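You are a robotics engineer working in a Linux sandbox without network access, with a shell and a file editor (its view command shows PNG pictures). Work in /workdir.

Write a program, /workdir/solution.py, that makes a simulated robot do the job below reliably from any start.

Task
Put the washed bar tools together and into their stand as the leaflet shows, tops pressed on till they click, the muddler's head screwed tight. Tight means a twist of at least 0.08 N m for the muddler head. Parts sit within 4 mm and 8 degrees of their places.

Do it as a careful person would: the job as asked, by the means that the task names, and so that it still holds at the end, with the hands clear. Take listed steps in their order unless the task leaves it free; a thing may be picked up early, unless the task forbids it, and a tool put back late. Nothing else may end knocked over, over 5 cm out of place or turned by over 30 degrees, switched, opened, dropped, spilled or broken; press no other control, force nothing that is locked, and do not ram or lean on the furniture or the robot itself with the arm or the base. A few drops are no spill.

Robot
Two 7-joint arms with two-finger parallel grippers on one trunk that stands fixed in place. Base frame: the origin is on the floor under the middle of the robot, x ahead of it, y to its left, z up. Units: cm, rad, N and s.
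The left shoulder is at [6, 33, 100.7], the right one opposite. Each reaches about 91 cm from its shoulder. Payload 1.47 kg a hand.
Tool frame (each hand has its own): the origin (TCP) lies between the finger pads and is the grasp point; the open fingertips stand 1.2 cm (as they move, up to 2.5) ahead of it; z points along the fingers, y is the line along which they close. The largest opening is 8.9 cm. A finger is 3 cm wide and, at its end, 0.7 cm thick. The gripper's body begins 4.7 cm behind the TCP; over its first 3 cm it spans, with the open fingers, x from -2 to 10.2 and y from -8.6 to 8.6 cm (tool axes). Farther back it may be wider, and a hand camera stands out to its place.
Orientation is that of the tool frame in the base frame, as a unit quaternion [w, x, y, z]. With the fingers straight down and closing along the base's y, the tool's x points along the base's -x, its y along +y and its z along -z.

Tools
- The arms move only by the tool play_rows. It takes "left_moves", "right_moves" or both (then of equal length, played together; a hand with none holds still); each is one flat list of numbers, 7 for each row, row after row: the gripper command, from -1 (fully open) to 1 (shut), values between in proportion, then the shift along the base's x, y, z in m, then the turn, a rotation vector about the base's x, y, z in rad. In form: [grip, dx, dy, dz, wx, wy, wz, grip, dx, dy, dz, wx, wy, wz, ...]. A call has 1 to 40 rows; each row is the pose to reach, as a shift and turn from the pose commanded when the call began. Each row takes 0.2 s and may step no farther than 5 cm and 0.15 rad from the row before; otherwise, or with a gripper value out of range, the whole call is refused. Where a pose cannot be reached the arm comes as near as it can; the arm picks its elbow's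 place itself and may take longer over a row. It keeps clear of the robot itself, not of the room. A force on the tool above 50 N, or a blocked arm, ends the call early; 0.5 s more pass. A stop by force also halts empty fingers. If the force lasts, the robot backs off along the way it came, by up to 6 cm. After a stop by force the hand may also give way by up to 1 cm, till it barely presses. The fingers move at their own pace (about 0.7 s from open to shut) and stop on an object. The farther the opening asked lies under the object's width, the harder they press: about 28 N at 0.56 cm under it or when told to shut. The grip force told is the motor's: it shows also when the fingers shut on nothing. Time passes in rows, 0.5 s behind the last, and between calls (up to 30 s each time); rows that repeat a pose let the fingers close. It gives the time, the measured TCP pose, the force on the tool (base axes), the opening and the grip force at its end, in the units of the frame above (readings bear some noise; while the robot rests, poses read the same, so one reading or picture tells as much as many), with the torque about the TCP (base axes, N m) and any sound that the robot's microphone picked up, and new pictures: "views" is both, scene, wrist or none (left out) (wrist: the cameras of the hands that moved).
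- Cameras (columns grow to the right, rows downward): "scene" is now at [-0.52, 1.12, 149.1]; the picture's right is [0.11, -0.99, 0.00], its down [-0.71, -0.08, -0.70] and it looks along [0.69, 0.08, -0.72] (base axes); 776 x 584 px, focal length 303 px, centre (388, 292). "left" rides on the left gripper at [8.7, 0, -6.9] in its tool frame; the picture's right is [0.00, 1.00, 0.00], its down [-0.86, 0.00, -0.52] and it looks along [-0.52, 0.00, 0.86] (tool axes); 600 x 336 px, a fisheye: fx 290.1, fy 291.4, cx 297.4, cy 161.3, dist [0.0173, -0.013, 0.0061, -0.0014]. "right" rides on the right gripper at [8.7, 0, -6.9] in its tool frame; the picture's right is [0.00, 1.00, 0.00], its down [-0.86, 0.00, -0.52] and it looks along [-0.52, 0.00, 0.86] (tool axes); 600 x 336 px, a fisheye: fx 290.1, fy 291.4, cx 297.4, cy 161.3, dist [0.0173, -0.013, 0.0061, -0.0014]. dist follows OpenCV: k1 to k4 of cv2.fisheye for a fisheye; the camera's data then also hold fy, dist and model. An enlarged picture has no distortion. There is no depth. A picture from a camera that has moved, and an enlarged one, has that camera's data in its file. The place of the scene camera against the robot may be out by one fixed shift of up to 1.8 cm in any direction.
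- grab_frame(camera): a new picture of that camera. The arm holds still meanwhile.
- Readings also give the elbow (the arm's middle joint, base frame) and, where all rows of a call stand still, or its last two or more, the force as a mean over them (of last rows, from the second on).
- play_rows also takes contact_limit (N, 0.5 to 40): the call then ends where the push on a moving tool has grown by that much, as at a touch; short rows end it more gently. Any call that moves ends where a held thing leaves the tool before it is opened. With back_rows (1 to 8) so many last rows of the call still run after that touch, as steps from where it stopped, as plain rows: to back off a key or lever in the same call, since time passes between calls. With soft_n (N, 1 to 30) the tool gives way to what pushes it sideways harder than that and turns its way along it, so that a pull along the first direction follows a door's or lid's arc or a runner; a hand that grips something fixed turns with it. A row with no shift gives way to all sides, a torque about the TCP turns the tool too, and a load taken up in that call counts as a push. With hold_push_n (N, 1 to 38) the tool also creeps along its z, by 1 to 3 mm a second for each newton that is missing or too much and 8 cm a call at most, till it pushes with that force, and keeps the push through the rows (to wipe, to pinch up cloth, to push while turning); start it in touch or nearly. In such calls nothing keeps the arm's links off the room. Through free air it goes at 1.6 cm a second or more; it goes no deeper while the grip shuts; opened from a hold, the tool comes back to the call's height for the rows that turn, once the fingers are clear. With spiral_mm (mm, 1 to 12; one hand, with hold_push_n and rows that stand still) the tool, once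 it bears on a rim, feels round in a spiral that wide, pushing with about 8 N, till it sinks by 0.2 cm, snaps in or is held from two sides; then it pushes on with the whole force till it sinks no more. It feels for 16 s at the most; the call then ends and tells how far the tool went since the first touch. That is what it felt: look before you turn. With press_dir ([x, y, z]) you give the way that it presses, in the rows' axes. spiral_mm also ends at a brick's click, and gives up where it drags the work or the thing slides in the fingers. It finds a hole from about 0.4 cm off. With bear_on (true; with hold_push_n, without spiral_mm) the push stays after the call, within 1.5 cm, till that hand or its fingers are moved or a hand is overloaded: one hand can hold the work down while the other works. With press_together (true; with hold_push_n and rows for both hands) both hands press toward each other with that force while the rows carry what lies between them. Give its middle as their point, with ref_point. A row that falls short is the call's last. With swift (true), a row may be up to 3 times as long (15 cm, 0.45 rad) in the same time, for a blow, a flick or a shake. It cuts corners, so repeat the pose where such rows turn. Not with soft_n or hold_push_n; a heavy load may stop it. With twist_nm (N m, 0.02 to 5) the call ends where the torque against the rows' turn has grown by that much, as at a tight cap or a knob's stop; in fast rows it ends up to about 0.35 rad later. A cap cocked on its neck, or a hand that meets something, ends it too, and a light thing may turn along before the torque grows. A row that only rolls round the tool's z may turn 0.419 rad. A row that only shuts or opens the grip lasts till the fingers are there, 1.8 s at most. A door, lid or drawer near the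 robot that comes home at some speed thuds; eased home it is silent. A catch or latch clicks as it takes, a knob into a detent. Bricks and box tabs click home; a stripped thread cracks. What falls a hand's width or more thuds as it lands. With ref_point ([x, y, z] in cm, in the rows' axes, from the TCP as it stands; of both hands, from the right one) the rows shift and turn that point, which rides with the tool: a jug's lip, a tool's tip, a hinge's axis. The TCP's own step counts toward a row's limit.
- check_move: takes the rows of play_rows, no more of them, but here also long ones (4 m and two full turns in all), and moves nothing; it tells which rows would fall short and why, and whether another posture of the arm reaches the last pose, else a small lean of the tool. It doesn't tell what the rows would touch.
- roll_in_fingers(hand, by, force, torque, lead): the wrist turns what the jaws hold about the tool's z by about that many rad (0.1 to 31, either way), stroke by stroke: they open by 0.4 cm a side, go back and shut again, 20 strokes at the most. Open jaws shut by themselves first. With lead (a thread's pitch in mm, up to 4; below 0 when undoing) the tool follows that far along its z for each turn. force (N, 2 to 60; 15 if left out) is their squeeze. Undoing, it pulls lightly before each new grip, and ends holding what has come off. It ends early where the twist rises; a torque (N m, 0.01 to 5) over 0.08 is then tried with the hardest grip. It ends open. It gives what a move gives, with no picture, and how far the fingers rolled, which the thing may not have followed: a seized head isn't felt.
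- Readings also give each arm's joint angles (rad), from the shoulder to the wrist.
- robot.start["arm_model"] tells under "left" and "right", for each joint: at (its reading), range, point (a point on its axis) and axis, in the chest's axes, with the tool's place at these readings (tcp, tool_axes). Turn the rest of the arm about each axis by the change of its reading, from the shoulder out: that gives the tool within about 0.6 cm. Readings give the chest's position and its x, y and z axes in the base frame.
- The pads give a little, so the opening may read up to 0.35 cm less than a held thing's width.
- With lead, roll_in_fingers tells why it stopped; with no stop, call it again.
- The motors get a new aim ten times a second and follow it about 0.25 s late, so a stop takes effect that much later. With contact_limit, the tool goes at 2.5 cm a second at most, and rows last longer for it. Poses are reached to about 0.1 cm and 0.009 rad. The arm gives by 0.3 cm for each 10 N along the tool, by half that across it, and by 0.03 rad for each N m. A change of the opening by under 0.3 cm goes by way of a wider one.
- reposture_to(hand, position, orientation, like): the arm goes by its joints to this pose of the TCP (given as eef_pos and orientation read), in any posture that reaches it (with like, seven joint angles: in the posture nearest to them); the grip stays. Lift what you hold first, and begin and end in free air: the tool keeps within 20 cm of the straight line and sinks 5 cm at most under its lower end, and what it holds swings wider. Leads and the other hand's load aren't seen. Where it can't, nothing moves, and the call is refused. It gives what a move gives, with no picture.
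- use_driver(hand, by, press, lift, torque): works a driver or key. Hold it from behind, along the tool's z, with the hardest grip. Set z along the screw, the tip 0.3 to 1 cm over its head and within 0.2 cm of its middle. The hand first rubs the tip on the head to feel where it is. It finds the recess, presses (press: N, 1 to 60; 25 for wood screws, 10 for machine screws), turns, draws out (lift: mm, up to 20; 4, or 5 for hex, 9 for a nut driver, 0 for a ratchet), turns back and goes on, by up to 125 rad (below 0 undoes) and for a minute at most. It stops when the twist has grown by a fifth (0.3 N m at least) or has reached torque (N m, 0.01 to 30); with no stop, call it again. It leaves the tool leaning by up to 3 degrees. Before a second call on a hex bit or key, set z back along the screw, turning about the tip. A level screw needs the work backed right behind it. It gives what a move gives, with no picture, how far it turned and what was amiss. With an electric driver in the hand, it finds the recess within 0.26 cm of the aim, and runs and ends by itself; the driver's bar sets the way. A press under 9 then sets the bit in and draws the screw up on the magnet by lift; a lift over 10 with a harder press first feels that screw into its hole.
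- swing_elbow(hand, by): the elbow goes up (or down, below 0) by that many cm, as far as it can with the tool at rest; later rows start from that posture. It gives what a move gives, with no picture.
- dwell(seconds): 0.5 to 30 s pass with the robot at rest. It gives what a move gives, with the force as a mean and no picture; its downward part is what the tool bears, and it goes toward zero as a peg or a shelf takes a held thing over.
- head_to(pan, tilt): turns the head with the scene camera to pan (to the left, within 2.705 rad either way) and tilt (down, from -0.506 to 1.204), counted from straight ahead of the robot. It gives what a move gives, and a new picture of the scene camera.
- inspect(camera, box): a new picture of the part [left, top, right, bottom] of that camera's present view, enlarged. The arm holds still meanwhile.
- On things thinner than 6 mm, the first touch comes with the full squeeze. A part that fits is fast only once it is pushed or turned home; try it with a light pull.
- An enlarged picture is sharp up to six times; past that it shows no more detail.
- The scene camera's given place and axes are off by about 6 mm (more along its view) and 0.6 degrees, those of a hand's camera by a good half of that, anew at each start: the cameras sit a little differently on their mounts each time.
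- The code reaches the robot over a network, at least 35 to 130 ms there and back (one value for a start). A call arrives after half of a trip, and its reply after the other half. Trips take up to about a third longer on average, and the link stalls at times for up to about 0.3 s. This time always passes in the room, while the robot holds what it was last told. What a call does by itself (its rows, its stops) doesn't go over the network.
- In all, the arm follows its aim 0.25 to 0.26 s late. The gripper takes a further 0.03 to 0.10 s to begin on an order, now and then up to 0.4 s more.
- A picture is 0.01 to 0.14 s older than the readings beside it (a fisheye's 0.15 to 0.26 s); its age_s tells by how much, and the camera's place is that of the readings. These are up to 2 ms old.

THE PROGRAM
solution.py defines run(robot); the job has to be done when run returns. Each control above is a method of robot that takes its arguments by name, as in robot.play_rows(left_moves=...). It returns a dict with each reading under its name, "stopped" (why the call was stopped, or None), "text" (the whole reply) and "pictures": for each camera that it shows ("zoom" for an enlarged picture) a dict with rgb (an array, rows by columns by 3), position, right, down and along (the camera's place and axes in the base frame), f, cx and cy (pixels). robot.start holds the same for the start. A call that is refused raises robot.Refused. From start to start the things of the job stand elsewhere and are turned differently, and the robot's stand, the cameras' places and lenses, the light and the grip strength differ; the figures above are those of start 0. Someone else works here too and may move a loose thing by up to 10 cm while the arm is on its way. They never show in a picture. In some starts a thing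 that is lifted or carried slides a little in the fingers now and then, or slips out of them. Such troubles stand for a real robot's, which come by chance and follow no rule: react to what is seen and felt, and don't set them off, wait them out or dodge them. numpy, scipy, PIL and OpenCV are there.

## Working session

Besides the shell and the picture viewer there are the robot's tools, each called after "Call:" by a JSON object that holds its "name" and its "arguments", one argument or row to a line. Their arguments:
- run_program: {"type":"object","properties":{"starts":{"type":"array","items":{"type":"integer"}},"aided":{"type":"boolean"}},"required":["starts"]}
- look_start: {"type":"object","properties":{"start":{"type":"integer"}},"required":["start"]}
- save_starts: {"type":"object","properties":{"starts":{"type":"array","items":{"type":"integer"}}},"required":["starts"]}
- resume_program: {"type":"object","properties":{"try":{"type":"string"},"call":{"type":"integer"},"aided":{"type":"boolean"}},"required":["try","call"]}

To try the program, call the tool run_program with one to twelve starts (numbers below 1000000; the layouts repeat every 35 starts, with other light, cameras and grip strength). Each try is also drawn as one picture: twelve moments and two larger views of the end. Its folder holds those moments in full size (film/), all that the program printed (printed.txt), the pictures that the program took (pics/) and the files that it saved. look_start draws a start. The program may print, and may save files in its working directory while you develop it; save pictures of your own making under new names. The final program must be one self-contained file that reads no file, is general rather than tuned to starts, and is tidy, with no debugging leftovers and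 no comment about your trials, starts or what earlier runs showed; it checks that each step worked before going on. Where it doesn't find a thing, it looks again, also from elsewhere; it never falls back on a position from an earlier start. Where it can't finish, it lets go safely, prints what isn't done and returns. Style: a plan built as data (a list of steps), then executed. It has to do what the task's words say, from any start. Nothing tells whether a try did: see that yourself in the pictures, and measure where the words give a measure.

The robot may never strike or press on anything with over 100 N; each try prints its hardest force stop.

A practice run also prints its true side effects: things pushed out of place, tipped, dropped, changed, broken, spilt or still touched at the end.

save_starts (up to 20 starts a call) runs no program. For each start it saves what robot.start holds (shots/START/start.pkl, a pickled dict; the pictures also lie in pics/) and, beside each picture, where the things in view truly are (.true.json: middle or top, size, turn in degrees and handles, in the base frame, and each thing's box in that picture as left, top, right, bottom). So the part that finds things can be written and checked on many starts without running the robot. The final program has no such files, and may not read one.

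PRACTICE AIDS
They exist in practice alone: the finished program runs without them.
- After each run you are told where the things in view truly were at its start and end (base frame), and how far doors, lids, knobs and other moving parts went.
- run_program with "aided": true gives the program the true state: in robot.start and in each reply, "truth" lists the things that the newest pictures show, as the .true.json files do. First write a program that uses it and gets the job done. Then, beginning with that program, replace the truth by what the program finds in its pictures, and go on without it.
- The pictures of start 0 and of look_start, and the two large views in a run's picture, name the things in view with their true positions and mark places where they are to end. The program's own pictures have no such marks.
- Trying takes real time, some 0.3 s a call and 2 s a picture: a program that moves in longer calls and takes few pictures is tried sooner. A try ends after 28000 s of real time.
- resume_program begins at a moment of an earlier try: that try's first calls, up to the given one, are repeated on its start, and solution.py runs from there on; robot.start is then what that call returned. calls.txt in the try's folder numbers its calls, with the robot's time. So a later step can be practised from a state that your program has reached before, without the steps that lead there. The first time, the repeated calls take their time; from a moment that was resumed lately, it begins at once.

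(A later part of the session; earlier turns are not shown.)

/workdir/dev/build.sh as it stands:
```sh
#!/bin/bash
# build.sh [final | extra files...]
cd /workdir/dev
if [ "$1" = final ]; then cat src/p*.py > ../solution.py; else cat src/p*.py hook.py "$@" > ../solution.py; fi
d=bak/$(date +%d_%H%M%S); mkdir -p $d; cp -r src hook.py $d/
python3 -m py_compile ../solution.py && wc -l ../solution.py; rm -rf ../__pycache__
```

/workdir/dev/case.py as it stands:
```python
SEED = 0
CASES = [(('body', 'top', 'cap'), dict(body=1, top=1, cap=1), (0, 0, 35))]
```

```bash
cd /workdir/dev/src; cat p6*.py
```

```text
# --------------------------------------------------------------------------
# Planning grips and paths that touch nothing else
# --------------------------------------------------------------------------

# For each kind: heights of the fingers' lowest corner over its foot, and leans of the tool, best first.
GRIPS = {
    'body': ((5.5, 6.5, 7.6), (30, 20, 40)), 'top': ((3.85,), (25, 15, 35)), 'cap': ((0.5,), (25, 15, 35)),
    'bottle': ((7.7,), (30, 20, 40)), 'pourer': ((1.55,), (20, 28, 12, 36)), 'handle': ((9, 10.4), (30, 20, 40)),
    'head': ((0.7,), (22, 30, 14, 38)), 'reamer': ((7.3,), (30, 20, 40)), 'large thimble': ((4, 4.8), (30, 20, 40)),
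    'small thimble': ((3.6,), (30, 20, 40)), 'pick': ((6.7, 5.9), (33, 25, 40, 17)),
    'stirrer': ((9.4, 8), (33, 25, 40)), 'julep': ((3.8,), (46, 54, 60)),
}
# Boxes in the stand's frame that are taken to be full of other things.
BEYOND_WORK_AREA = Boxes([box([-23, 44, -5], [40, 99, 4]), box([-23, -99, -5], [40, -46, 4]),
                          box([17, -99, -5], [40, -39, 32]), box([31, -99, -5], [60, 99, 60])])
# Heights on the handle and leans of the tool for holding it while its head is screwed on.
HOLDS = ((7.6, 88), (8.4, 88), (6.8, 82))
ROOMY, AMPLE, TIGHT = 1.6, 1.2, 0.45
CRUISE = 97.0
LIFT, SLIDE = 3.0, 1.6
# Leans of the tool against a part's axis, and depths of the axis between the fingers, for parts that are hard to get at.
ODD_PITCHES = (65, 55, 75, 45, 82, 90, 30, 15, 105, 120, 135)
ODD_DEPTHS = (1.7, 1.3, 0.9, 0.6, 0.4, 0.25, 0.12, 0, -0.15, -0.3)

Grip = namedtuple('Grip', 'tool width merit', defaults=[0])
Way = namedtuple('Way', 'hand tool hover opening posture room merit arc', defaults=[0])
Transfer = namedtuple('Transfer', 'grip pick place goal')


def corner_grip(shape, height, pitch):
    """A grip on the part's flanks, as the tool's pose in the part's frame and the width held."""
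    R = attitude(0, pitch)
    span = height + np.linspace(0.1, min(4.5, 3 / np.sin(np.radians(pitch))), 20)
    width = round(2 * float(shape.radius_at(span).max()), 2)
    return Grip(Pose([-0.4, 0, height] - R @ [-FINGER_HALF_WIDTH, 0, fingertip(width)], R), width)


def cross_grip(shape, height, pitch, depth):
    """A grip across the part, whose axis passes that deep between the fingers; its merit is the length pinched."""
    R, heights = attitude(0, pitch), np.arange(0.05, shape.z[-1], 0.1)
    x, _, z = Pose(height * UP + depth * R[:, 2], R).local(heights[:, None] * UP).T
    margins = np.minimum(FINGER_HALF_WIDTH - np.abs(x), np.minimum(-z, z + 4))
    radii = shape.radius_at(heights) * (margins > 0)
    width = round(2 * float(radii.max()), 2)
    pinched = np.clip(margins[radii > radii.max() - 0.1] / np.clip(width / 2, 0.3, 0.8), 0, 1).sum() / 10
    return Grip(Pose(height * UP - R @ [0, 0, fingertip(width) - depth], R), width, min(pinched, 1.5))


def from_side(grip, degrees):
    return grip._replace(tool=Pose(R=about_z(degrees)) @ grip.tool)


def grips(thing):
    """The usual grips on a thing, best first; for one with a blade, also from several sides."""
    plain = [corner_grip(thing.shape, height, pitch) for height, pitch in itertools.product(*GRIPS[thing.kind])]
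    return [from_side(grip, side) for grip in plain for side in (fan(6, 11) if thing.shape.blade else [0])]


@functools.cache
def odd_grips(shape):
    """For each lean and height the grips across a part, deepest first, that hold it well and meet no wider part."""
    flanks = np.vstack([shape.skin + 0.2 * UP, shape.skin - 0.2 * UP])
    heights = np.arange(0.25 * shape.length, shape.z[-1] + 1.6, max(0.4, shape.length / 13))
    families = [[cross_grip(shape, height, pitch, depth) for depth in ODD_DEPTHS]
                for pitch, height in itertools.product(ODD_PITCHES, heights)]
    return [[grip._replace(merit=grip.merit - 0.06 * norm(grip.tool.apply([0, 0, 1.5]) - shape.centre))
             for grip in family if grip.merit > 0.55
             and clearance(flanks, grip.tool, round(grip.width + 0.2, 1), 0.3) > 0] for family in families]


def underside(pose):
    """The side of a tilted part that faces down."""
    return bearing(-pose.R[2])


def askew(pose):
    return 15 < pose.tilt < 165


def lowest(tool, gap):
    return (gripper(gap).skin @ tool.R[2]).min() + tool.p[2]


def at_cruise(tool, gap):
    """The pose, lifted if need be till the gripper is above all loose things."""
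    return tool + max(0, CRUISE - lowest(tool, gap)) * UP


def parked(hand):
    return Pose([38, hand.side * 48, 114], attitude(-hand.side * 10, 30))


def is_parked(hand):
    return norm(hand.aim.p - parked(hand).p) < 1


def clearance(points, tool, gap, limit=ROOMY):
    """The distance from the gripper to the nearest of the points, up to the limit."""
    shape, (x, y, z) = gripper(gap), tool.R.T @ points.T - (tool.p @ tool.R)[:, None]
    low, high = shape.bounds[0] - limit, shape.bounds[1] + limit
    near = (z > low[2]) & (z < high[2]) & (y > low[1]) & (y < high[1]) & (x > low[0]) & (x < high[0])
    return shape.distance(np.c_[x[near], y[near], z[near]]).min(initial=limit)


def ease(transfer):
    """How good an odd transfer is: a good pinch, room at both ends, and a tool that does not end up level."""
    grip, pick, place, _ = transfer
    return grip.merit + pick.merit + min(pick.room, 0.8) + min(place.room, 0.8) - 2 * max(place.tool.axis[2], -0.45)


class Space:
    """Everything that a hand must keep clear of; the fingers may come close to the host of their part."""

    def __init__(self, world, *ignored, host=None, extra=()):
        things = world.known(*ignored)
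        self.stand = world.stand.pose
        self.host = host.cloud() if host else np.zeros((0, 3))
        self.blocks = [thing for thing in things if isinstance(thing.shape, Block)]
        clouds = [thing.cloud() for thing in things if thing not in self.blocks and thing is not host]
        clouds += [thing.pose.apply(thing.shape.skin + 2 * thing.shape.skin_normals)
                   for thing in things if thing.kind in ('carafe', 'kettle')]
        self.points = np.vstack([*clouds, *extra, np.zeros((1, 3))])
        self.tree = cKDTree(self.points)

    def over_surfaces(self, points):
        """How far each point is from the counter and the blocks."""
        return np.min([points[:, 2] - COUNTER,
                       *(block.shape.solid.distance(block.pose.local(points)) for block in self.blocks)], 0)

    def room(self, tool, gap, limit=ROOMY):
        """The gripper's clearance, up to the limit; the fingertips may all but touch a support."""
        shape = gripper(gap)
        skin = tool.apply(shape.skin)
        low = skin[:, 2] < COUNTER + 7
        surfaces = self.over_surfaces(skin[low])
        surfaces[(shape.skin[low, 2] > -1) & (surfaces > 0.12)] += AMPLE
        beyond = BEYOND_WORK_AREA.distance(self.stand.local(skin[::9])) + TIGHT
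        return min(clearance(self.points, tool, gap, limit), surfaces.min(initial=limit), beyond.min())

    def room_for_part(self, shape, pose, limit=ROOMY):
        return min(self.tree.query(pose.apply(shape.skin[::2]), distance_upper_bound=limit)[0].min(), limit)

    def room_for_arm(self, hand, posture):
        limbs = hand.arm.limbs(posture)
        over_counter = limbs.skin[self.stand.local(limbs.skin)[:, 0] > WORK_AREA[0][0] - 2]
        return min(limbs.distance(self.points[::3]).min(), over_counter[:, 2].min(initial=np.inf) - COUNTER)


class Planner:
    """Plans grips and paths; a pose of the tool at which a grip has failed is used again only for want of another."""

    def __init__(self, world):
        self.world, self.failed = world, []

    def posture(self, hand, tool):
        """An easy posture for a pose of the tool, or None."""
        seeds = [EASY_POSTURE + [-np.radians(hand.heading_to(tool.p)), 0, 0, 0, 0, 0, roll] for roll in (0, 2, -2)]
        if tool.axis[2] > -0.3:
            seeds = [LEVEL_POSTURE * [hand.side, 1, hand.side, 1, hand.side, 1, hand.side]]
        elif tool.R[2, 0] > 0.15 and tool.axis[0] > 0:
            seeds = seeds[:1]
        for seed in seeds:
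            q = hand.arm.solve(tool, seed, 30)
            if q is not None and hand.arm.easy(q):
                return q
        return None

    def way(self, hand, thing, pose, grip, space, lift):
        """The roomiest way for the hand to come to, or leave, a grip on the thing at this pose, or None."""
        tool = pose @ grip.tool
        room = min(space.room(tool + z * UP, grip.width) for z in np.linspace(0, lift, int(lift / 1.7) + 2))
        if any(norm(tool.p - other.p) < 0.6 and np.trace(tool.R.T @ other.R) > 2.95 for other in self.failed):
            room = min(room, TIGHT + 0.01)
        fits = room >= TIGHT and clearance(space.host, tool, grip.width, 0.3) > 0.12
        posture = self.posture(hand, tool) if fits else None
        if posture is None or space.room_for_arm(hand, posture) < 1:
            return None
        cloud, ahead = np.vstack([pose.apply(thing.shape.skin), space.host]), unit(level(tool.axis))
        back = (cloud @ ahead).min() - (tool.apply([FINGER_HALF_WIDTH, 0, 2.55]) @ ahead) - 1.2
        exits = [UP * (cloud[:, 2].max() + 1.2 - lowest(tool, grip.width))] if tool.axis[2] < -0.3 else []
        if tool.axis @ ahead > 0.3:
            exits += [tool.axis * back / (tool.axis @ ahead), ahead * back]
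        strain = 0.12 * (np.abs(posture - EASY_POSTURE)[[2, 4, 6]].sum() + 2 * max(0, 1.1 - posture[3]))
        strain += 0.3 * (abs(posture[5]) < 0.12)
        best = None
        for rank, (shift, slack) in enumerate(itertools.product(exits, (1.8, 1.2))):
            opening, hover, free = min(round(grip.width + slack, 2), FULL_GAP), tool + shift, room
            needed = max(TIGHT, best.merit + strain + 0.05 * rank if best else 0)
            for p in [tool, *polyline([tool, hover, hover + 3 * UP], 1.3)]:
                if free >= needed:
                    free = min(free, space.room(p, opening)) if clearance(cloud, p, opening, 0.3) >= 0.2 else 0
            if free >= needed and hand.arm.follow(posture, polyline([tool, hover, at_cruise(hover, opening) + UP], 3)):
                best = Way(hand, tool, hover, opening, posture, free, free - 0.05 * rank - strain)
        return best

    def best_way(self, hand, thing, pose, grip, space, lift, heading=None):
        """The best way to a grip, or None; a round part may be taken from any side."""
        wanted = about_z(hand.heading_to(pose.p) if heading is None else heading) @ [1, 0, -3]
        natural = (underside(pose) if askew(pose) else bearing(wanted @ pose.R)) - bearing(grip.tool.axis)
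        spins = [180 * round(natural / 180)] if thing.shape.blade else natural + np.array(fan(15, 6))
        poses = [spun(pose, spin) for spin in spins]
        bounds = [space.room(p @ grip.tool, min(round(grip.width + 1.2, 2), FULL_GAP)) for p in poses]
        best = None
        for bound, pose in sorted(zip(bounds, poses), key=lambda pair: -round(pair[0], 1)):
            if bound < TIGHT or (best and best.room > bound - 0.15):
                break
            way = self.way(hand, thing, pose, grip, space, lift)
            if way and (not best or way.merit > best.merit):
                best = way
        return best

    def space_around(self, thing, ignored):
        """The space in which a thing is to be picked up."""
        host = self.world.goal(thing).host
        on_host = host and host.pose and norm(level(thing.middle - host.middle)) < 2
        return Space(self.world, thing, *ignored, host=host if on_host else None)

    def can_carry(self, thing, transfer, space):
        grip, pick, place, goal = transfer
        return self.route(pick.hand, pick.tool + (self.world.sunk(thing) + LIFT) * UP, pick.posture,
                          place.tool + (goal.depth + LIFT) * UP, grip.width, space, (thing.shape, grip.tool.inverse()))[0]

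    def transfer(self, thing, goal, ignored=()):
        """The best hand, usual grip and ways to take a standing thing and bring it to the goal, or None."""
        if thing.pose.tilt > 15:
            return None
        here, there = self.space_around(thing, ignored), Space(self.world, thing, *ignored, host=goal.host)
        whole, lift = Space(self.world, thing, *ignored), self.world.sunk(thing) + LIFT
        best, best_merit, choice = None, -np.inf, grips(thing)
        hands = sorted(self.world.hands, key=lambda hand: -hand.side * (thing.pose.p[1] + goal.pose.p[1]))
        for (h, hand), (g, grip) in itertools.product(enumerate(hands), enumerate(choice)):
            place = self.best_way(hand, thing, goal.pose, grip, there, goal.depth + LIFT)
            pick = place and self.best_way(hand, thing, thing.pose, grip, here, lift)
            if not pick:
                continue
            merit = min(pick.merit, place.merit) + 0.2 * (pick.merit + place.merit) - 0.2 * g / len(choice) - 0.05 * h
            if merit > best_merit and self.can_carry(thing, Transfer(grip, pick, place, goal), whole):
                best, best_merit = Transfer(grip, pick, place, goal), merit
                if min(pick.room, place.room) >= AMPLE:
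                    break
        return best

    def odd_picks(self, thing, space):
        """For each hand, lean and height, a grip that it can get on a thing and the way to it."""
        pose, lift = thing.pose, self.world.sunk(thing) + LIFT
        sides = underside(pose) + np.array(fan(15, 3)) if askew(pose) else range(0, 360, 15)
        for family in odd_grips(thing.shape):
            options = []
            for side in sides:
                for grip in (from_side(grip, side) for grip in family):
                    room = space.room(pose @ grip.tool, min(round(grip.width + 1.2, 2), FULL_GAP))
                    if room >= TIGHT:
                        options.append((min(room, AMPLE) + grip.merit - abs((pose @ grip.tool).R[2, 1]), grip))
                    if room >= AMPLE:
                        break
            for hand in self.world.hands:
                outward = 0.6 * unit(level(pose.p - hand.arm.shoulder)) @ pose.R
                ranked = sorted(options, key=lambda option: -option[0] - outward @ option[1].tool.axis)[:7]
                ways = ((grip, self.way(hand, thing, pose, grip, space, lift)) for _, grip in ranked)
                yield from itertools.islice(((grip, way) for grip, way in ways if way), 1)

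    def stopovers(self, thing):
        """Places to set a part down so as to take it anew: seated, standing, about to tip upright, or lying."""
        shape = thing.shape
        if thing.name in RACKED:
            seat = self.world.rack_seat(thing)
            yield from [seat] * (not self.world.collides(thing, seat.pose) and norm(seat.pose.p - thing.pose.p) > 1)
        tilts = [0] * (thing.name in LOOSE) + [22] * (shape.length < 2.3 * shape.r[1]) + [90]
        for tilt in tilts:
            for heading in fan(50, 1) if tilt else [0]:
                R = about_z(heading) @ about_y(tilt)
                resting = Pose((shape.sag(R.T[2:])[0] + 0.2 * bool(tilt)) * UP - R @ shape.centre, R)
                yield from itertools.islice(self.free_spots(thing, resting), 3)

    def rescue(self, thing, goal, ignored=()):
        """A transfer for a part that no usual grip gets, to its goal or else to a stopover, or None."""
        whole = Space(self.world, thing, *ignored)
        picks = list(self.odd_picks(thing, self.space_around(thing, ignored)))
        for end in itertools.chain([goal], self.stopovers(thing)) if picks else ():
            there = Space(self.world, thing, *ignored, host=end.host)
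            transfers = [Transfer(grip, pick, self.best_way(pick.hand, thing, end.pose, grip, there, end.depth + LIFT), end)
                         for grip, pick in picks]
            for transfer in sorted((t for t in transfers if t.place), key=lambda t: -ease(t))[:8]:
                if self.can_carry(thing, transfer, whole):
                    return transfer
        return None

    def delivery(self, hand, goal, heading):
        """The way to the goal for a load as it really sits in the fingers, and the path to above it."""
        thing, grip, drop = hand.load, Grip(hand.hold.inverse(), hand.gap), goal.depth + LIFT
        space, whole = Space(self.world, thing, host=goal.host), Space(self.world, thing)
        for by in (0, -30, 30):
            way = self.best_way(hand, thing, goal.pose, grip, space, drop, heading + by)
            path = way and self.route(hand, hand.aim, hand.joints, way.tool + drop * UP, grip.width, whole,
                                      (thing.shape, hand.hold))[0]
            if path:
                return way, path
        raise Trouble(f'there is no clear way on with the {thing.name}')

    def free_spots(self, thing, resting=Pose(), sweep=()):
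        """Places on the counter for a thing, well clear of all else and of the gripper's sweep, handiest first."""
        space, (low, high), found = Space(self.world, thing), self.world.area(-4), []
        for xy in sorted(lattice(low, high, 2), key=lambda xy: norm(xy - thing.pose.p[:2]) + 1.5 * norm(xy * [1, 0.5])):
            pose = resting + [*xy, COUNTER]
            cloud = pose.apply(thing.shape.skin[::2])
            if (all(norm(xy - other) > 7 for other in found) and cloud[:, 0].min() > low[0]
                    and space.room_for_part(thing.shape, pose, 4) >= 4
                    and all(block.shape.solid.distance(block.pose.local(cloud)).min() > 2.5 for block in space.blocks)
                    and all(clearance(cloud, tool, gap, 2.5) >= 2.5 for tool, gap in sweep)):
                found.append(xy)
                yield Goal(None, pose.p, 0, pose.R)

    def way_home(self, hand, start, posture, gap, extra=()):
        """A path for the empty hand up and back to where it can swing freely, and its posture there."""
        space = Space(self.world, extra=extra)
        for end in (parked(hand), Pose([self.world.stand.pose.p[0] - 14, hand.side * 28, 118], start.R)):
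            path, last = self.route(hand, start, posture, end, gap, space)
            if path:
                return path, last
        return None, None

    def screwing(self, head, handle, ignored=()):
        """Ways for one hand to hold the handle from the front and for the other to turn the head, or None."""
        best, best_merit = None, -np.inf
        space = Space(self.world, handle, head, *ignored)
        for holder, turner in itertools.permutations(self.world.hands):
            holds = [self.way(holder, handle, spun(handle.pose, heading - handle.pose.yaw),
                              cross_grip(handle.shape, height, pitch, 1.2), space, 0)
                     for (height, pitch), heading in itertools.product(HOLDS, fan(8, 4))]
            for hold in sorted(filter(None, holds), key=lambda way: -round(way.room, 1))[:6]:
                stroke = self.stroke(turner, head, handle, hold)
                merit = stroke and min(hold.room, stroke.room) + stroke.arc / 100
                if stroke and merit > best_merit:
                    best, best_merit = (hold, stroke), merit
                if best_merit > AMPLE + 0.7:
                    return best
        return best

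    def stroke(self, hand, head, handle, hold):
        """The longest clockwise turn of the head that keeps clear of the holding hand, or None."""
        holder = hold.tool.apply(gripper(hold.opening).skin)
        space, best, best_merit = Space(self.world, head, host=handle, extra=[holder]), None, 0
        for grip in grips(head):
            start = None
            for heading in range(80, -81, -10):
                pose = spun(head.pose, heading - head.pose.yaw)
                tool = pose @ grip.tool
                free = min(space.room(tool + z * UP, grip.width + 1.2) for z in (0, -0.6))
                postures = start and free > 0.8 and hand.arm.follow(posture, [tool])
                if postures and angle < 90:
                    posture, angle, room = postures[-1], angle + 10, min(room, free)
                    if angle >= 40 and angle + 40 * room > best_merit:
                        best, best_merit = start._replace(room=room, arc=angle), angle + 40 * room
                else:
                    start = free > 0.8 and self.way(hand, head, pose, grip, space, 0)
                    posture, angle, room = start and start.posture, 0, free
        return best

    def route(self, hand, start, posture, goal, gap, space, load=None):
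        """The corners of a clear path that the arm can follow, and its last posture.

        A load, given as its shape and its pose in the tool frame, is kept low, but has room to slide a little.
        """
        def clear(tool):
            if not load:
                return space.room(tool, gap, 3) > 2.5
            shape, parts = load[0], [tool @ load[1] + -sag * UP for sag in (SLIDE, 0)]
            return (space.over_surfaces(parts[0].apply(shape.skin)).min() > 1.2 and space.room(tool, gap) > 1.5
                    and all(space.room_for_part(shape, part) > 1.2 for part in parts))

        def paths():
            floor = min(start.p[2], goal.p[2])
            if not load:
                floor = min(CRUISE + max(pose.p[2] - lowest(pose, gap) for pose in (start, goal)), 112)
            roll = np.diff([wrapped(pose.yaw + 180 - hand.heading_to(pose.p)) for pose in (start, goal)])[0]
            halfway = start.R @ turn(rotvec(start.R.T @ about_z(-roll) @ goal.R) / 2)
            for height, pull in itertools.product(np.arange(floor, 122, 1.0), (0, 7, 14)):
                a, b = (pose.at_height(max(height, pose.p[2])) for pose in (start, goal))
                middle = Pose((a.p + b.p) / 2 - [pull, 0, 0], about_z(roll / 2) @ halfway)
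                if not (pull and load and middle.p[0] < self.world.area()[0][0] + 6):
                    yield [a, middle, b] if pull or abs(roll) > 90 else [a, b]

        clear_paths = (path for path in paths() if all(map(clear, [path[0], path[-1], *polyline(path, 1.5)])))
        for path in itertools.islice(clear_paths, 12):
            postures = hand.arm.follow(posture, polyline([start, *path, goal], 2.5))
            if postures and min(space.room_for_arm(hand, q) for q in postures[::3]) > 1:
                return [*path, goal], postures[-1]
        return None, None
```

```bash
cd /workdir/dev/src; cat p7*.py
```

```text
# --------------------------------------------------------------------------
# Looking around
# --------------------------------------------------------------------------

SEARCHES = 2


class Lookout:
    """Finds the things, and finds them again when they have moved."""

    def __init__(self, eyes, world, planner):
        self.eyes, self.world, self.planner = eyes, world, planner
        self.frames, self.first_views = [], []

    def from_head(self):
        """Enlarged views of the two halves of the work area."""
        return [self.eyes.part('scene', frame) for frame in self.frames]

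    def retire(self, hand):
        hand.rise(110)
        hand.swing(parked(hand), EASY_POSTURE)

    def from_above(self, hand, points):
        """Views straight down on each of the points."""
        views = []
        for point in points:
            R = attitude(hand.heading_to(point), 30)
            hand.move(Pose(point - R @ self.eyes.on_tool[hand.name].p, R).at_height(104))
            self.eyes.steady()
            views.append(self.eyes.whole(hand.name))
        return views

    def sweep(self, hand):
        """Views of the hand's half of the work area."""
        tour = ((-11, 29), (7, 29), (7, 9), (-11, 9))
        return self.from_above(hand, [self.world.stand.pose.p + [x, hand.side * y, 0] for x, y in tour])

    def around_stand(self, hand):
        """Enlarged views of the stand from three sides."""
        views, stand = [], self.world.stand
        for aside, pitch in ((-35, 35), (0, 48), (35, 35)):
            hand.move(self.eyes.aim_at(hand, stand.middle + 2 * UP, hand.heading_to(stand.middle) + aside, pitch, 102))
            self.eyes.steady()
            views.append(self.eyes.part(hand.name, (150, 0, 450, 280)))
        return views

    def around_point(self, point, reach):
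        """Enlarged views of a place from above and from the sides, taken by the nearest hand that can."""
        views, space = [], Space(self.world)
        for hand in sorted(self.world.hands, key=lambda hand: norm(point - hand.arm.shoulder)):
            for aside, pitch in ((0, 35), (-45, 55), (45, 55), (0, 62)):
                tool = self.eyes.aim_at(hand, point, hand.heading_to(point) + aside, pitch, 104)
                path = len(views) < 3 and self.planner.route(hand, hand.aim, hand.joints, tool, hand.gap, space)[0]
                if path:
                    hand.move(*path)
                    self.eyes.steady()
                    views.append(self.eyes.zoom(hand.name, point + corners([-reach, -reach, -2], [reach, reach, 4])))
            if not is_parked(hand):
                self.retire(hand)
        return views

    def survey(self):
        """Find the stand, set the cameras right by it, and find everything else."""
        world, stand = self.world, self.world.stand
        for pan, tilt in ((0, 0.75), (0.3, 0.6), (-0.3, 0.9)):
            wide = self.eyes.turn_head(pan, tilt)
            stand.pose = world.find_block(stand, [wide], np.array([45, -25]), np.array([90, 25]))
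            if stand.pose:
                break
        else:
            raise Trouble('the stand is not in sight')
        self.frames = [self.eyes.frame('scene', stand.pose.p + corners([-22, y, -4], [20, y + 50, 8])) for y in (-4, -46)]
        halves, above, close = self.from_head(), [], []
        for hand in world.hands:
            above += self.sweep(hand)
            close += self.around_stand(hand)
            self.retire(hand)
        calibrate([stand], close + halves, (2, 0.6, 0.25, 0.12, 0.06, 0.06))
        for name in BYSTANDERS:
            low, high = (stand.pose.p[:2] + corner for corner in BYSTANDERS[name])
            world.assign(world.standing_guesses(world[name], [wide], low, high), [wide, *halves])
        rack = world.find_block(world.rack, halves, *world.area()) or world.find_block(world.rack, above, *world.area())
        if not rack:
            raise Trouble('the rack is not in sight')
        world.rack.pose = world.refit(world.rack, halves + above, rack).pose
        stand.anchor, world.rack.anchor, self.first_views = stand.pose, world.rack.pose, halves
        self.identify(halves + above)

    def identify(self, views):
        """Find the missing things in the views."""
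        world = self.world
        head = [view for view in views if view.camera.name == 'scene']
        world.assign([(thing, goal.pose) for thing in world.missing() for goal in world.homes(thing)], views)
        for group in (head, [view for view in views if view not in head]):
            world.assign([guess for thing in world.missing() if thing.name not in RACKED
                          for guess in world.standing_guesses(thing, group, *world.search_area(thing))], views)

    def hunt(self, thing, head):
        """Look closely wherever a part may have fallen, till it is found."""
        world, best, area = self.world, Fit(None, 0.42), self.world.area(6)
        for view, first in zip(head, self.first_views):
            view.novel = view.changes(first) & view.open_counter(*area) & first.open_counter(*area)
        for point, doubt in world.suspect_points(thing, head):
            close = self.around_point(point, thing.shape.bound + doubt)
            for view in close:
                view.novel = view.open_counter(*area)
            best = best_of([best, world.fit_fallen(thing, head, close, point)])
            if best.score > GOOD:
                break
        thing.pose, thing.astray, thing.faint = best.pose, False, False

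    def keep_track(self):
        """With both hands parked, check the whole scene, and search for what has gone."""
        world, head = self.world, self.from_head()
        for block in (world.stand, world.rack):
            world.track_block(block, head)
        for thing in world.check(world.on_counter(), head):
            thing.lose()
        sought, views = [thing for thing in world.missing() if thing.searches < SEARCHES], list(head)
        for thing in [thing for thing in sought if thing.astray]:
            self.hunt(thing, head)
            thing.searches += 1
        self.identify(views)
        for thing in sought:
            if not thing.pose and thing.last_pose and thing.name not in BYSTANDERS:
                self.hunt(thing, head)
        for hand in world.hands:
            if not all(thing.pose for thing in sought):
                views += self.sweep(hand)
                self.retire(hand)
                self.identify(views)
        for thing in world.missing():
            thing.searches += 1
            if thing.name in BYSTANDERS:
                thing.pose, thing.faint = thing.last_pose, True

    def glance(self, hand):
        """Make sure that what the hand's camera shows of the counter is as it was."""
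        self.eyes.steady()
        world = self.world
        gone = world.check([*world.on_counter(), world.stand, world.rack], [self.eyes.whole(hand.name)])
        for thing in gone:
            if thing.anchor:
                thing.faint = True
            else:
                thing.lose()
        if gone:
            raise Trouble('no longer in place: ' + ', '.join(thing.name for thing in gone))

    def close_ups(self, hand, points):
        """An enlarged view of the points from the hand, then one from the head, made to agree on the nearer block."""
        world = self.world
        block = min((world.stand, world.rack), key=lambda b: b.shape.solid.distance(b.pose.local(points)).min())
        near = block.shape.solid.distance(block.pose.local(points)).min() < 1
        self.eyes.steady()
        view = self.eyes.zoom(hand.name, points)
        if near:
            world.follow_block(block, view)
        yield view
        view = self.eyes.zoom('scene', points)
        if near:
            register(view, block, world.known(block))
        yield view

    def confirm(self, hand, thing):
        """Look closely at a thing that rests under the hand, and note just where it is."""
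        views = []
        for view in self.close_ups(hand, np.vstack([thing.cloud(), around(thing.pose.p, 3)])):
            views.append(view)
            found = self.world.refit(thing, views)
            if found.score > GOOD:
                break
        if thing.kind in REVERSIBLE and thing.last_pose and not self.world.in_place(thing):
            twin = self.world.refit(thing, views, end_for_end(thing.shape, found.pose))
            found = twin if twin.score > found.score + 0.04 else found
        if found.score > DOUBTFUL:
            thing.pose = found.pose
        elif not thing.faint:
            thing.lose()
            raise Trouble(f'the {thing.name} is not where it was')

    def last_look(self):
        """Look at all that stands in the stand from two sides, and forget what is not there."""
        world, views = self.world, self.from_head()
        for hand in world.hands:
            hand.move(self.eyes.aim_at(hand, world.stand.middle + 6 * UP, hand.heading_to(world.stand.middle), 50, 112))
            self.eyes.steady()
            views.append(self.eyes.zoom(hand.name, np.vstack([world.stand.cloud(), world.stand.cloud() + 14 * UP])))
            self.retire(hand)
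        for thing in world.check([world[name] for name in LOOSE + RACKED if world.in_place(world[name])], views):
            thing.lose()
        if world.missing():
            for thing in world.missing():
                thing.searches = 0
            self.keep_track()


# --------------------------------------------------------------------------
# Handling the parts
# --------------------------------------------------------------------------

# Where to try a part's foot, from where the pictures put it.
TAPS = ((0, 0), (0, 0), (0.1, 0), (-0.1, 0), (0, 0.1), (0, -0.1), (0.15, 0.15), (-0.15, -0.15), (0.15, -0.15),
        (-0.15, 0.15))
SIGHT_HEIGHT = 2.4
PRESS_FORCES = (14, 20, 26)
THREAD_PITCH = 0.15
FULL_THREAD = 1080
FIRM_TORQUE, LEAST_TORQUE = 0.15, 0.1


class Job:
    def __init__(self, robot):
        self.link = Link(robot)
        self.hands = [Hand(self.link, name) for name in ('left', 'right')]
        self.world = World(self.hands)
        self.eyes = Eyes(self.link, self.hands)
        self.planner = Planner(self.world)
        self.lookout = Lookout(self.eyes, self.world, self.planner)
        self.fastened, self.screwed = set(), 0

    def begin(self):
        for hand in self.hands:
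            hand.swing(parked(hand), EASY_POSTURE)
        self.lookout.survey()

    def other_arm(self, hand):
        other = self.hands[hand is self.hands[0]]
        return [other.pose.apply(gripper(other.gap).skin), other.arm.limbs(other.joints).skin]

    def reach(self, way, thing):
        """Bring the open hand from its parking place round a thing; returns how the grip had to shift."""
        hand, planned = way.hand, thing.pose
        path, posture = self.planner.way_home(hand, way.hover, hand.arm.solve(way.hover, way.posture), way.opening,
                                              self.other_arm(hand))
        if not path:
            raise Trouble(f'there is no clear way to the {thing.name}')
        hand.swing(path[-1], posture)
        hand.move(*path[-2::-1], opening=way.opening)
        self.lookout.glance(hand)
        if hand.feel(way.hover.p - hand.aim.p, 4, 0.5):
            self.missed(thing, way.tool, 'the hand met something over it')
        self.lookout.confirm(hand, thing)
        self.lookout.glance(hand)
        pinch = planned.local(way.tool.apply([0, 0, 1.5]))[2] * UP
        shift = thing.pose.apply(pinch) - planned.apply(pinch)
        if norm(shift) > max(0.3, way.room - 0.3) or thing.pose.axis @ planned.axis < 0.97:
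            raise Trouble(f'the {thing.name} is not as it seemed from afar')
        hand.move(way.hover + shift)
        hand.way_out = way.hover + shift
        if not hand.feel(way.tool.p - way.hover.p, 4, 0.5):
            hand.trim(np.zeros(3), way.tool.p + shift, 0.08)
        elif norm(way.tool.p + shift - hand.pose.p) < 0.3 and askew(planned):
            hand.move(hand.aim + 0.1 * UP)
        else:
            self.missed(thing, way.tool, 'the fingers met something on their way to it')
        return shift

    def missed(self, thing, tool, why):
        """Give up a grip; the thing is then looked at anew."""
        self.planner.failed.append(tool)
        thing.lose(astray=True)
        raise Trouble(f'no grip on the {thing.name}: {why}')

    def close_on(self, hand, thing, width):
        hand.grip(0)
        if not width - 0.45 < hand.gap < width + 0.3 or hand.gap < 0.12:
            self.missed(thing, hand.aim, f'the fingers closed to {hand.gap} cm where it is {width} cm wide')

    def withdraw(self, hand):
        """Open the hand and draw it back from the part it was at."""
        if hand.way_out:
            hand.load = None
            hand.grip(hand.free_opening)
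            way_out, hand.way_out = hand.way_out, None
            hand.move(way_out)

    def park(self, hand):
        self.withdraw(hand)
        if not is_parked(hand):
            path, _ = self.planner.way_home(hand, hand.aim, hand.joints, hand.gap, self.other_arm(hand))
            if path:
                hand.move(*path)
            self.lookout.retire(hand)

    def touch_down(self, hand):
        """Bring the fingertips all but onto the surface, if that is near, so that they get round a thin part."""
        if Space(self.world).over_surfaces(hand.pose.apply(gripper(hand.gap).skin)).min() < 0.5:
            if hand.feel(-0.7 * UP, 3, 0.08):
                hand.move(hand.aim + 0.08 * UP)

    def fetch(self, thing, transfer):
        hand, lift, pose = transfer.pick.hand, self.world.sunk(thing) + LIFT, thing.pose
        hand.free_opening = transfer.pick.opening
        hand.origin = next((home for home in self.world.homes(thing) if norm(home.pose.p - pose.p) < 0.6),
                           Goal(None, pose.p, 0, pose.R))
        self.reach(transfer.pick, thing)
        if transfer.grip.width < 1.5:
            self.touch_down(hand)
        self.close_on(hand, thing, transfer.grip.width)
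        hand.take(thing)
        self.fastened.discard(thing)
        if hand.feel(lift * UP, 10, 0.4):
            raise Trouble(f'the {thing.name} does not come free')
        hand.way_out = None

    def line_up(self, hand, goal, height, aside=(0, 0)):
        """Hold the load as it is to rest, but this high over the rim; returns how far it had to be moved."""
        part, place = hand.pose @ hand.hold, goal.pose
        R = turn(np.cross(part.axis, place.axis))
        if hand.load.shape.blade and goal.base:
            R = about_z(wrapped(place.yaw - Pose(R=R @ part.R).yaw, 180)) @ R
        foot = place.p + [*aside, goal.depth + height]
        hand.move(hand.aim.turned(R, part.p) + (foot - part.p))
        hand.trim(hand.hold.p, foot, 0.15 * min(height, 1))
        return max(norm(level(foot - part.p)), norm(rotvec(R)) * 5)

    def sight(self, hand, goal):
        """Look at the load and at where it is to go."""
        thing = hand.load
        points = [thing.cloud(), around(goal.pose.p + goal.depth * UP, 3)]
        points += [around(goal.host.pose.p + 3 * UP, 3)] if goal.host else []
        views = list(self.lookout.close_ups(hand, np.vstack(points)))
        self.world.refit_load(hand, views)
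        if goal.host:
            found = self.world.refit(goal.host, views, reaches=(0.15, 0.08, 0.05))
            if found.score > LIKELY:
                goal.host.pose = found.pose

    def short_of(self, hand, goal):
        return (hand.pose @ hand.hold).p[2] - goal.pose.p[2]

    def lower(self, hand, goal):
        """Let the load down till it meets something; True unless that was the rim, which then tells its height."""
        hand.feel(-(self.short_of(hand, goal) + 0.6) * UP, 3, 0.15)
        over_rim = self.short_of(hand, goal) - goal.depth
        if not goal.base or over_rim < -0.45:
            return True
        hand.hold = hand.pose.inverse() @ (hand.pose @ hand.hold + -max(0, over_rim) * UP)
        return False

    def seat(self, hand, goal):
        """Push the load lightly home; True if it is so far in that it may be let go."""
        if goal.base and self.short_of(hand, goal) > 0.25:
            hand.feel(-(self.short_of(hand, goal) + 0.3) * UP, 7, 0.15)
        return self.short_of(hand, goal) < max(0.6, goal.depth / 2)

    def press(self, hand, goal):
        """Press the load down till it clicks; True if it did."""
        for force in PRESS_FORCES:
            if 'snap' not in self.link.sounds:
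                hand.play([hand.aim] * 10, hold_push_n=force, press_dir=[0, 0, -1])
        hand.move(hand.aim + 0.03 * max(0, hand.reading('wrist_force')[2] - 2) * UP)
        return 'snap' in self.link.sounds and 'pop' not in self.link.sounds

    def bring_over(self, hand, goal, heading):
        """Carry the load to over its goal, and see how it sits in the fingers; returns the way to the goal."""
        for _ in range(5):
            way, path = self.planner.delivery(hand, goal, heading)
            there = norm(path[-1].p - hand.aim.p) < 2 and norm(rotvec(path[-1].R @ hand.aim.R.T)) < 0.2
            if not (there or hand.carry(*path)):
                self.world.refit_load(hand, list(self.lookout.close_ups(hand, hand.load.cloud())))
                continue
            self.line_up(hand, goal, SIGHT_HEIGHT)
            self.sight(hand, goal)
            if self.line_up(hand, goal, SIGHT_HEIGHT) < 0.35:
                return way
        raise Trouble(f'the {hand.load.name} does not line up with its place')

    def deliver(self, hand, goal, heading, clicks=False):
        """Carry the load to its goal, seat it and let go of it."""
        thing = hand.load
        for aside in TAPS:
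            way = self.bring_over(hand, goal, heading)
            heading = bearing(way.tool.axis)
            self.line_up(hand, goal, 0.3, aside)
            self.link.sounds.clear()
            if self.lower(hand, goal) and (self.press if clicks else self.seat)(hand, goal):
                break
            hand.feel((goal.depth + SIGHT_HEIGHT - self.short_of(hand, goal)) * UP, 12, 0.3)
        else:
            raise Trouble(f'the {thing.name} does not go in')
        if clicks:
            self.fastened.add(thing)
        hand.free_opening, hand.way_out = way.opening, hand.aim + (way.hover.p - way.tool.p)
        self.withdraw(hand)
        if goal.pose.tilt > 5:
            thing.lose(astray=True)
        else:
            thing.pose, thing.faint = Pose(goal.pose.p, about_z(thing.pose.yaw)), False
            self.lookout.confirm(hand, thing)

    def convey(self, thing, transfer, clicks=False):
        self.fetch(thing, transfer)
        self.deliver(transfer.pick.hand, transfer.goal, bearing(transfer.place.tool.axis), clicks)

    def make_room(self, plan, *busy):
        """Make a plan with plan(ignored things), or None; loose parts that are in its way are moved aside first."""
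        found = plan(())
        if found:
            return found
        waiting = [thing for thing in self.world.known(*busy) if thing.name in LOOSE and thing.on_counter()]
        ways = [way for way in plan(waiting) or () if isinstance(way, Way)]
        sweep = [(tool, way.opening) for way in ways
                 for tool in [way.tool, *polyline([way.tool, way.hover, at_cruise(way.hover, way.opening)], 1.5)]]
        moved = [self.set_aside(thing, sweep) for thing in waiting
                 if thing.pose and any(clearance(thing.cloud(), tool, gap) < AMPLE for tool, gap in sweep)]
        if not all(thing.pose for thing in busy):
            raise Trouble(f'the {busy[0].name} is out of sight')
        return plan(()) if any(moved) else None

    def set_aside(self, thing, sweep):
        """Move a loose part out of the gripper's sweep; False if there is no way to."""
        spots = list(itertools.islice(self.planner.free_spots(thing, sweep=sweep), 4))
        transfers = itertools.chain((self.planner.transfer(thing, spot) for spot in spots),
                                    (self.planner.rescue(thing, spot) for spot in spots[:1]))
        transfer = next(filter(None, transfers), None)
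        if transfer:
            self.convey(thing, transfer)
            self.park(transfer.pick.hand)
            self.lookout.keep_track()
        return bool(transfer)

    def put(self, thing, clicks=False):
        """Bring a part to its place, or, if no one grip does that, a step nearer to it."""
        goal = self.world.goal(thing)
        transfer = (self.make_room(functools.partial(self.planner.transfer, thing, goal), thing)
                    or self.make_room(functools.partial(self.planner.rescue, thing, goal), thing))
        if not transfer:
            raise Stuck(f'no grip on the {thing.name} keeps clear of the other things')
        self.convey(thing, transfer, clicks and transfer.goal is goal)

    def press_on(self, thing):
        self.put(thing, clicks=True)

    def twist(self, turner, holder, head):
        """The torque (N m) with which the turning hand tightens the head against the holding hand."""
        self.eyes.steady()
        torques = [hand.reading('torque') + np.cross(hand.pose.p - head.pose.p, hand.reading('wrist_force')) / 100
                   for hand in (turner, holder)]
        return (torques[0] - torques[1])[2] / 2

    def tighten(self, turner, holder, head):
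        """Turn on by small steps; True once the twist is firm, or stays high enough while the fingers slip."""
        twists = []
        for _ in range(10):
            turner.play([turner.aim.turned(about_z(-angle), head.pose.p) for angle in (1, 2)])
            twists.append(self.twist(turner, holder, head))
            if twists[-1] >= FIRM_TORQUE:
                return True
        return min(np.median(twists[-6:]), twists[-1]) >= LEAST_TORQUE

    def screw(self, head):
        """Hold the handle with one hand, and turn its head with the other till it is tight."""
        if not self.world.in_place(head):
            return self.put(head)
        handle, width = self.world.goal(head).host, 2 * head.shape.radius
        ways = self.make_room(functools.partial(self.planner.screwing, head, handle), head, handle)
        if not ways:
            raise Stuck('the two hands find no room at the muddler')
        hold, way = ways
        holder, turner = hold.hand, way.hand
        holder.free_opening, turner.free_opening = hold.opening, way.opening
        self.reach(hold, handle)
        self.close_on(holder, handle, 2 * handle.shape.radius)
        start = way.tool + self.reach(way, head)
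        arc = [start.turned(about_z(-angle), head.pose.p) + -angle / 360 * THREAD_PITCH * UP
               for angle in np.linspace(0, way.arc, int(way.arc / 7) + 2)]
        for _ in range(int(2 * FULL_THREAD / way.arc)):
            self.close_on(turner, head, width)
            stiff = turner.play(arc[1:], twist_nm=FIRM_TORQUE)
            if stiff and self.screwed > FULL_THREAD / 4 and self.tighten(turner, holder, head):
                self.fastened.add(head)
                head.pose = head.pose + -FULL_THREAD / 360 * THREAD_PITCH * UP
                return
            back = [pose for pose in arc[::-1] if wrapped(pose.yaw - turner.aim.yaw) > 0]
            if stiff and self.screwed <= FULL_THREAD / 4:
                turner.play(back)  # It has started askew: undo this stroke.
                back = []
            self.screwed += way.arc
            turner.grip(width + 0.9)
            turner.play(back)
        raise Trouble('it does not get tight')

    def put_back(self, hand):
        if hand.load and not hand.way_out:
            self.deliver(hand, hand.origin, bearing(hand.pose.axis))

    def let_go(self, hand):
        """Let a load that has no place down on what is under it."""
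        if hand.load and not hand.way_out:
            thing, hand.way_out = hand.load, hand.aim
            hand.feel((COUNTER - thing.cloud()[:, 2].min() - 0.5) * UP, 2, 0.3)
            hand.load = None
            thing.lose(astray=True)

    def tidy_up(self):
        """Put back whatever is still held, and park the hands."""
        for hand in sorted(self.hands, key=lambda hand: -hand.pose.p[2]):
            for action in (self.put_back, self.let_go, self.park):
                try:
                    action(hand)
                except Trouble as trouble:
                    print(trouble)
            self.park(hand)

    def safely(self, action, *arguments):
        """Do something and tidy up, whatever comes of it; returns the trouble that it met, or None."""
        try:
            action(*arguments)
        except Trouble as trouble:
            print(trouble)
            return trouble
        finally:
            self.tidy_up()
```

```bash
cd /workdir/dev; rm -rf /tmp/var; ./build.sh inject.py case.py; ls ../runs | tail -5
```

```text
2508 ../solution.py
015_start15
015_start16
015_start17
015_start18
015_start19
```

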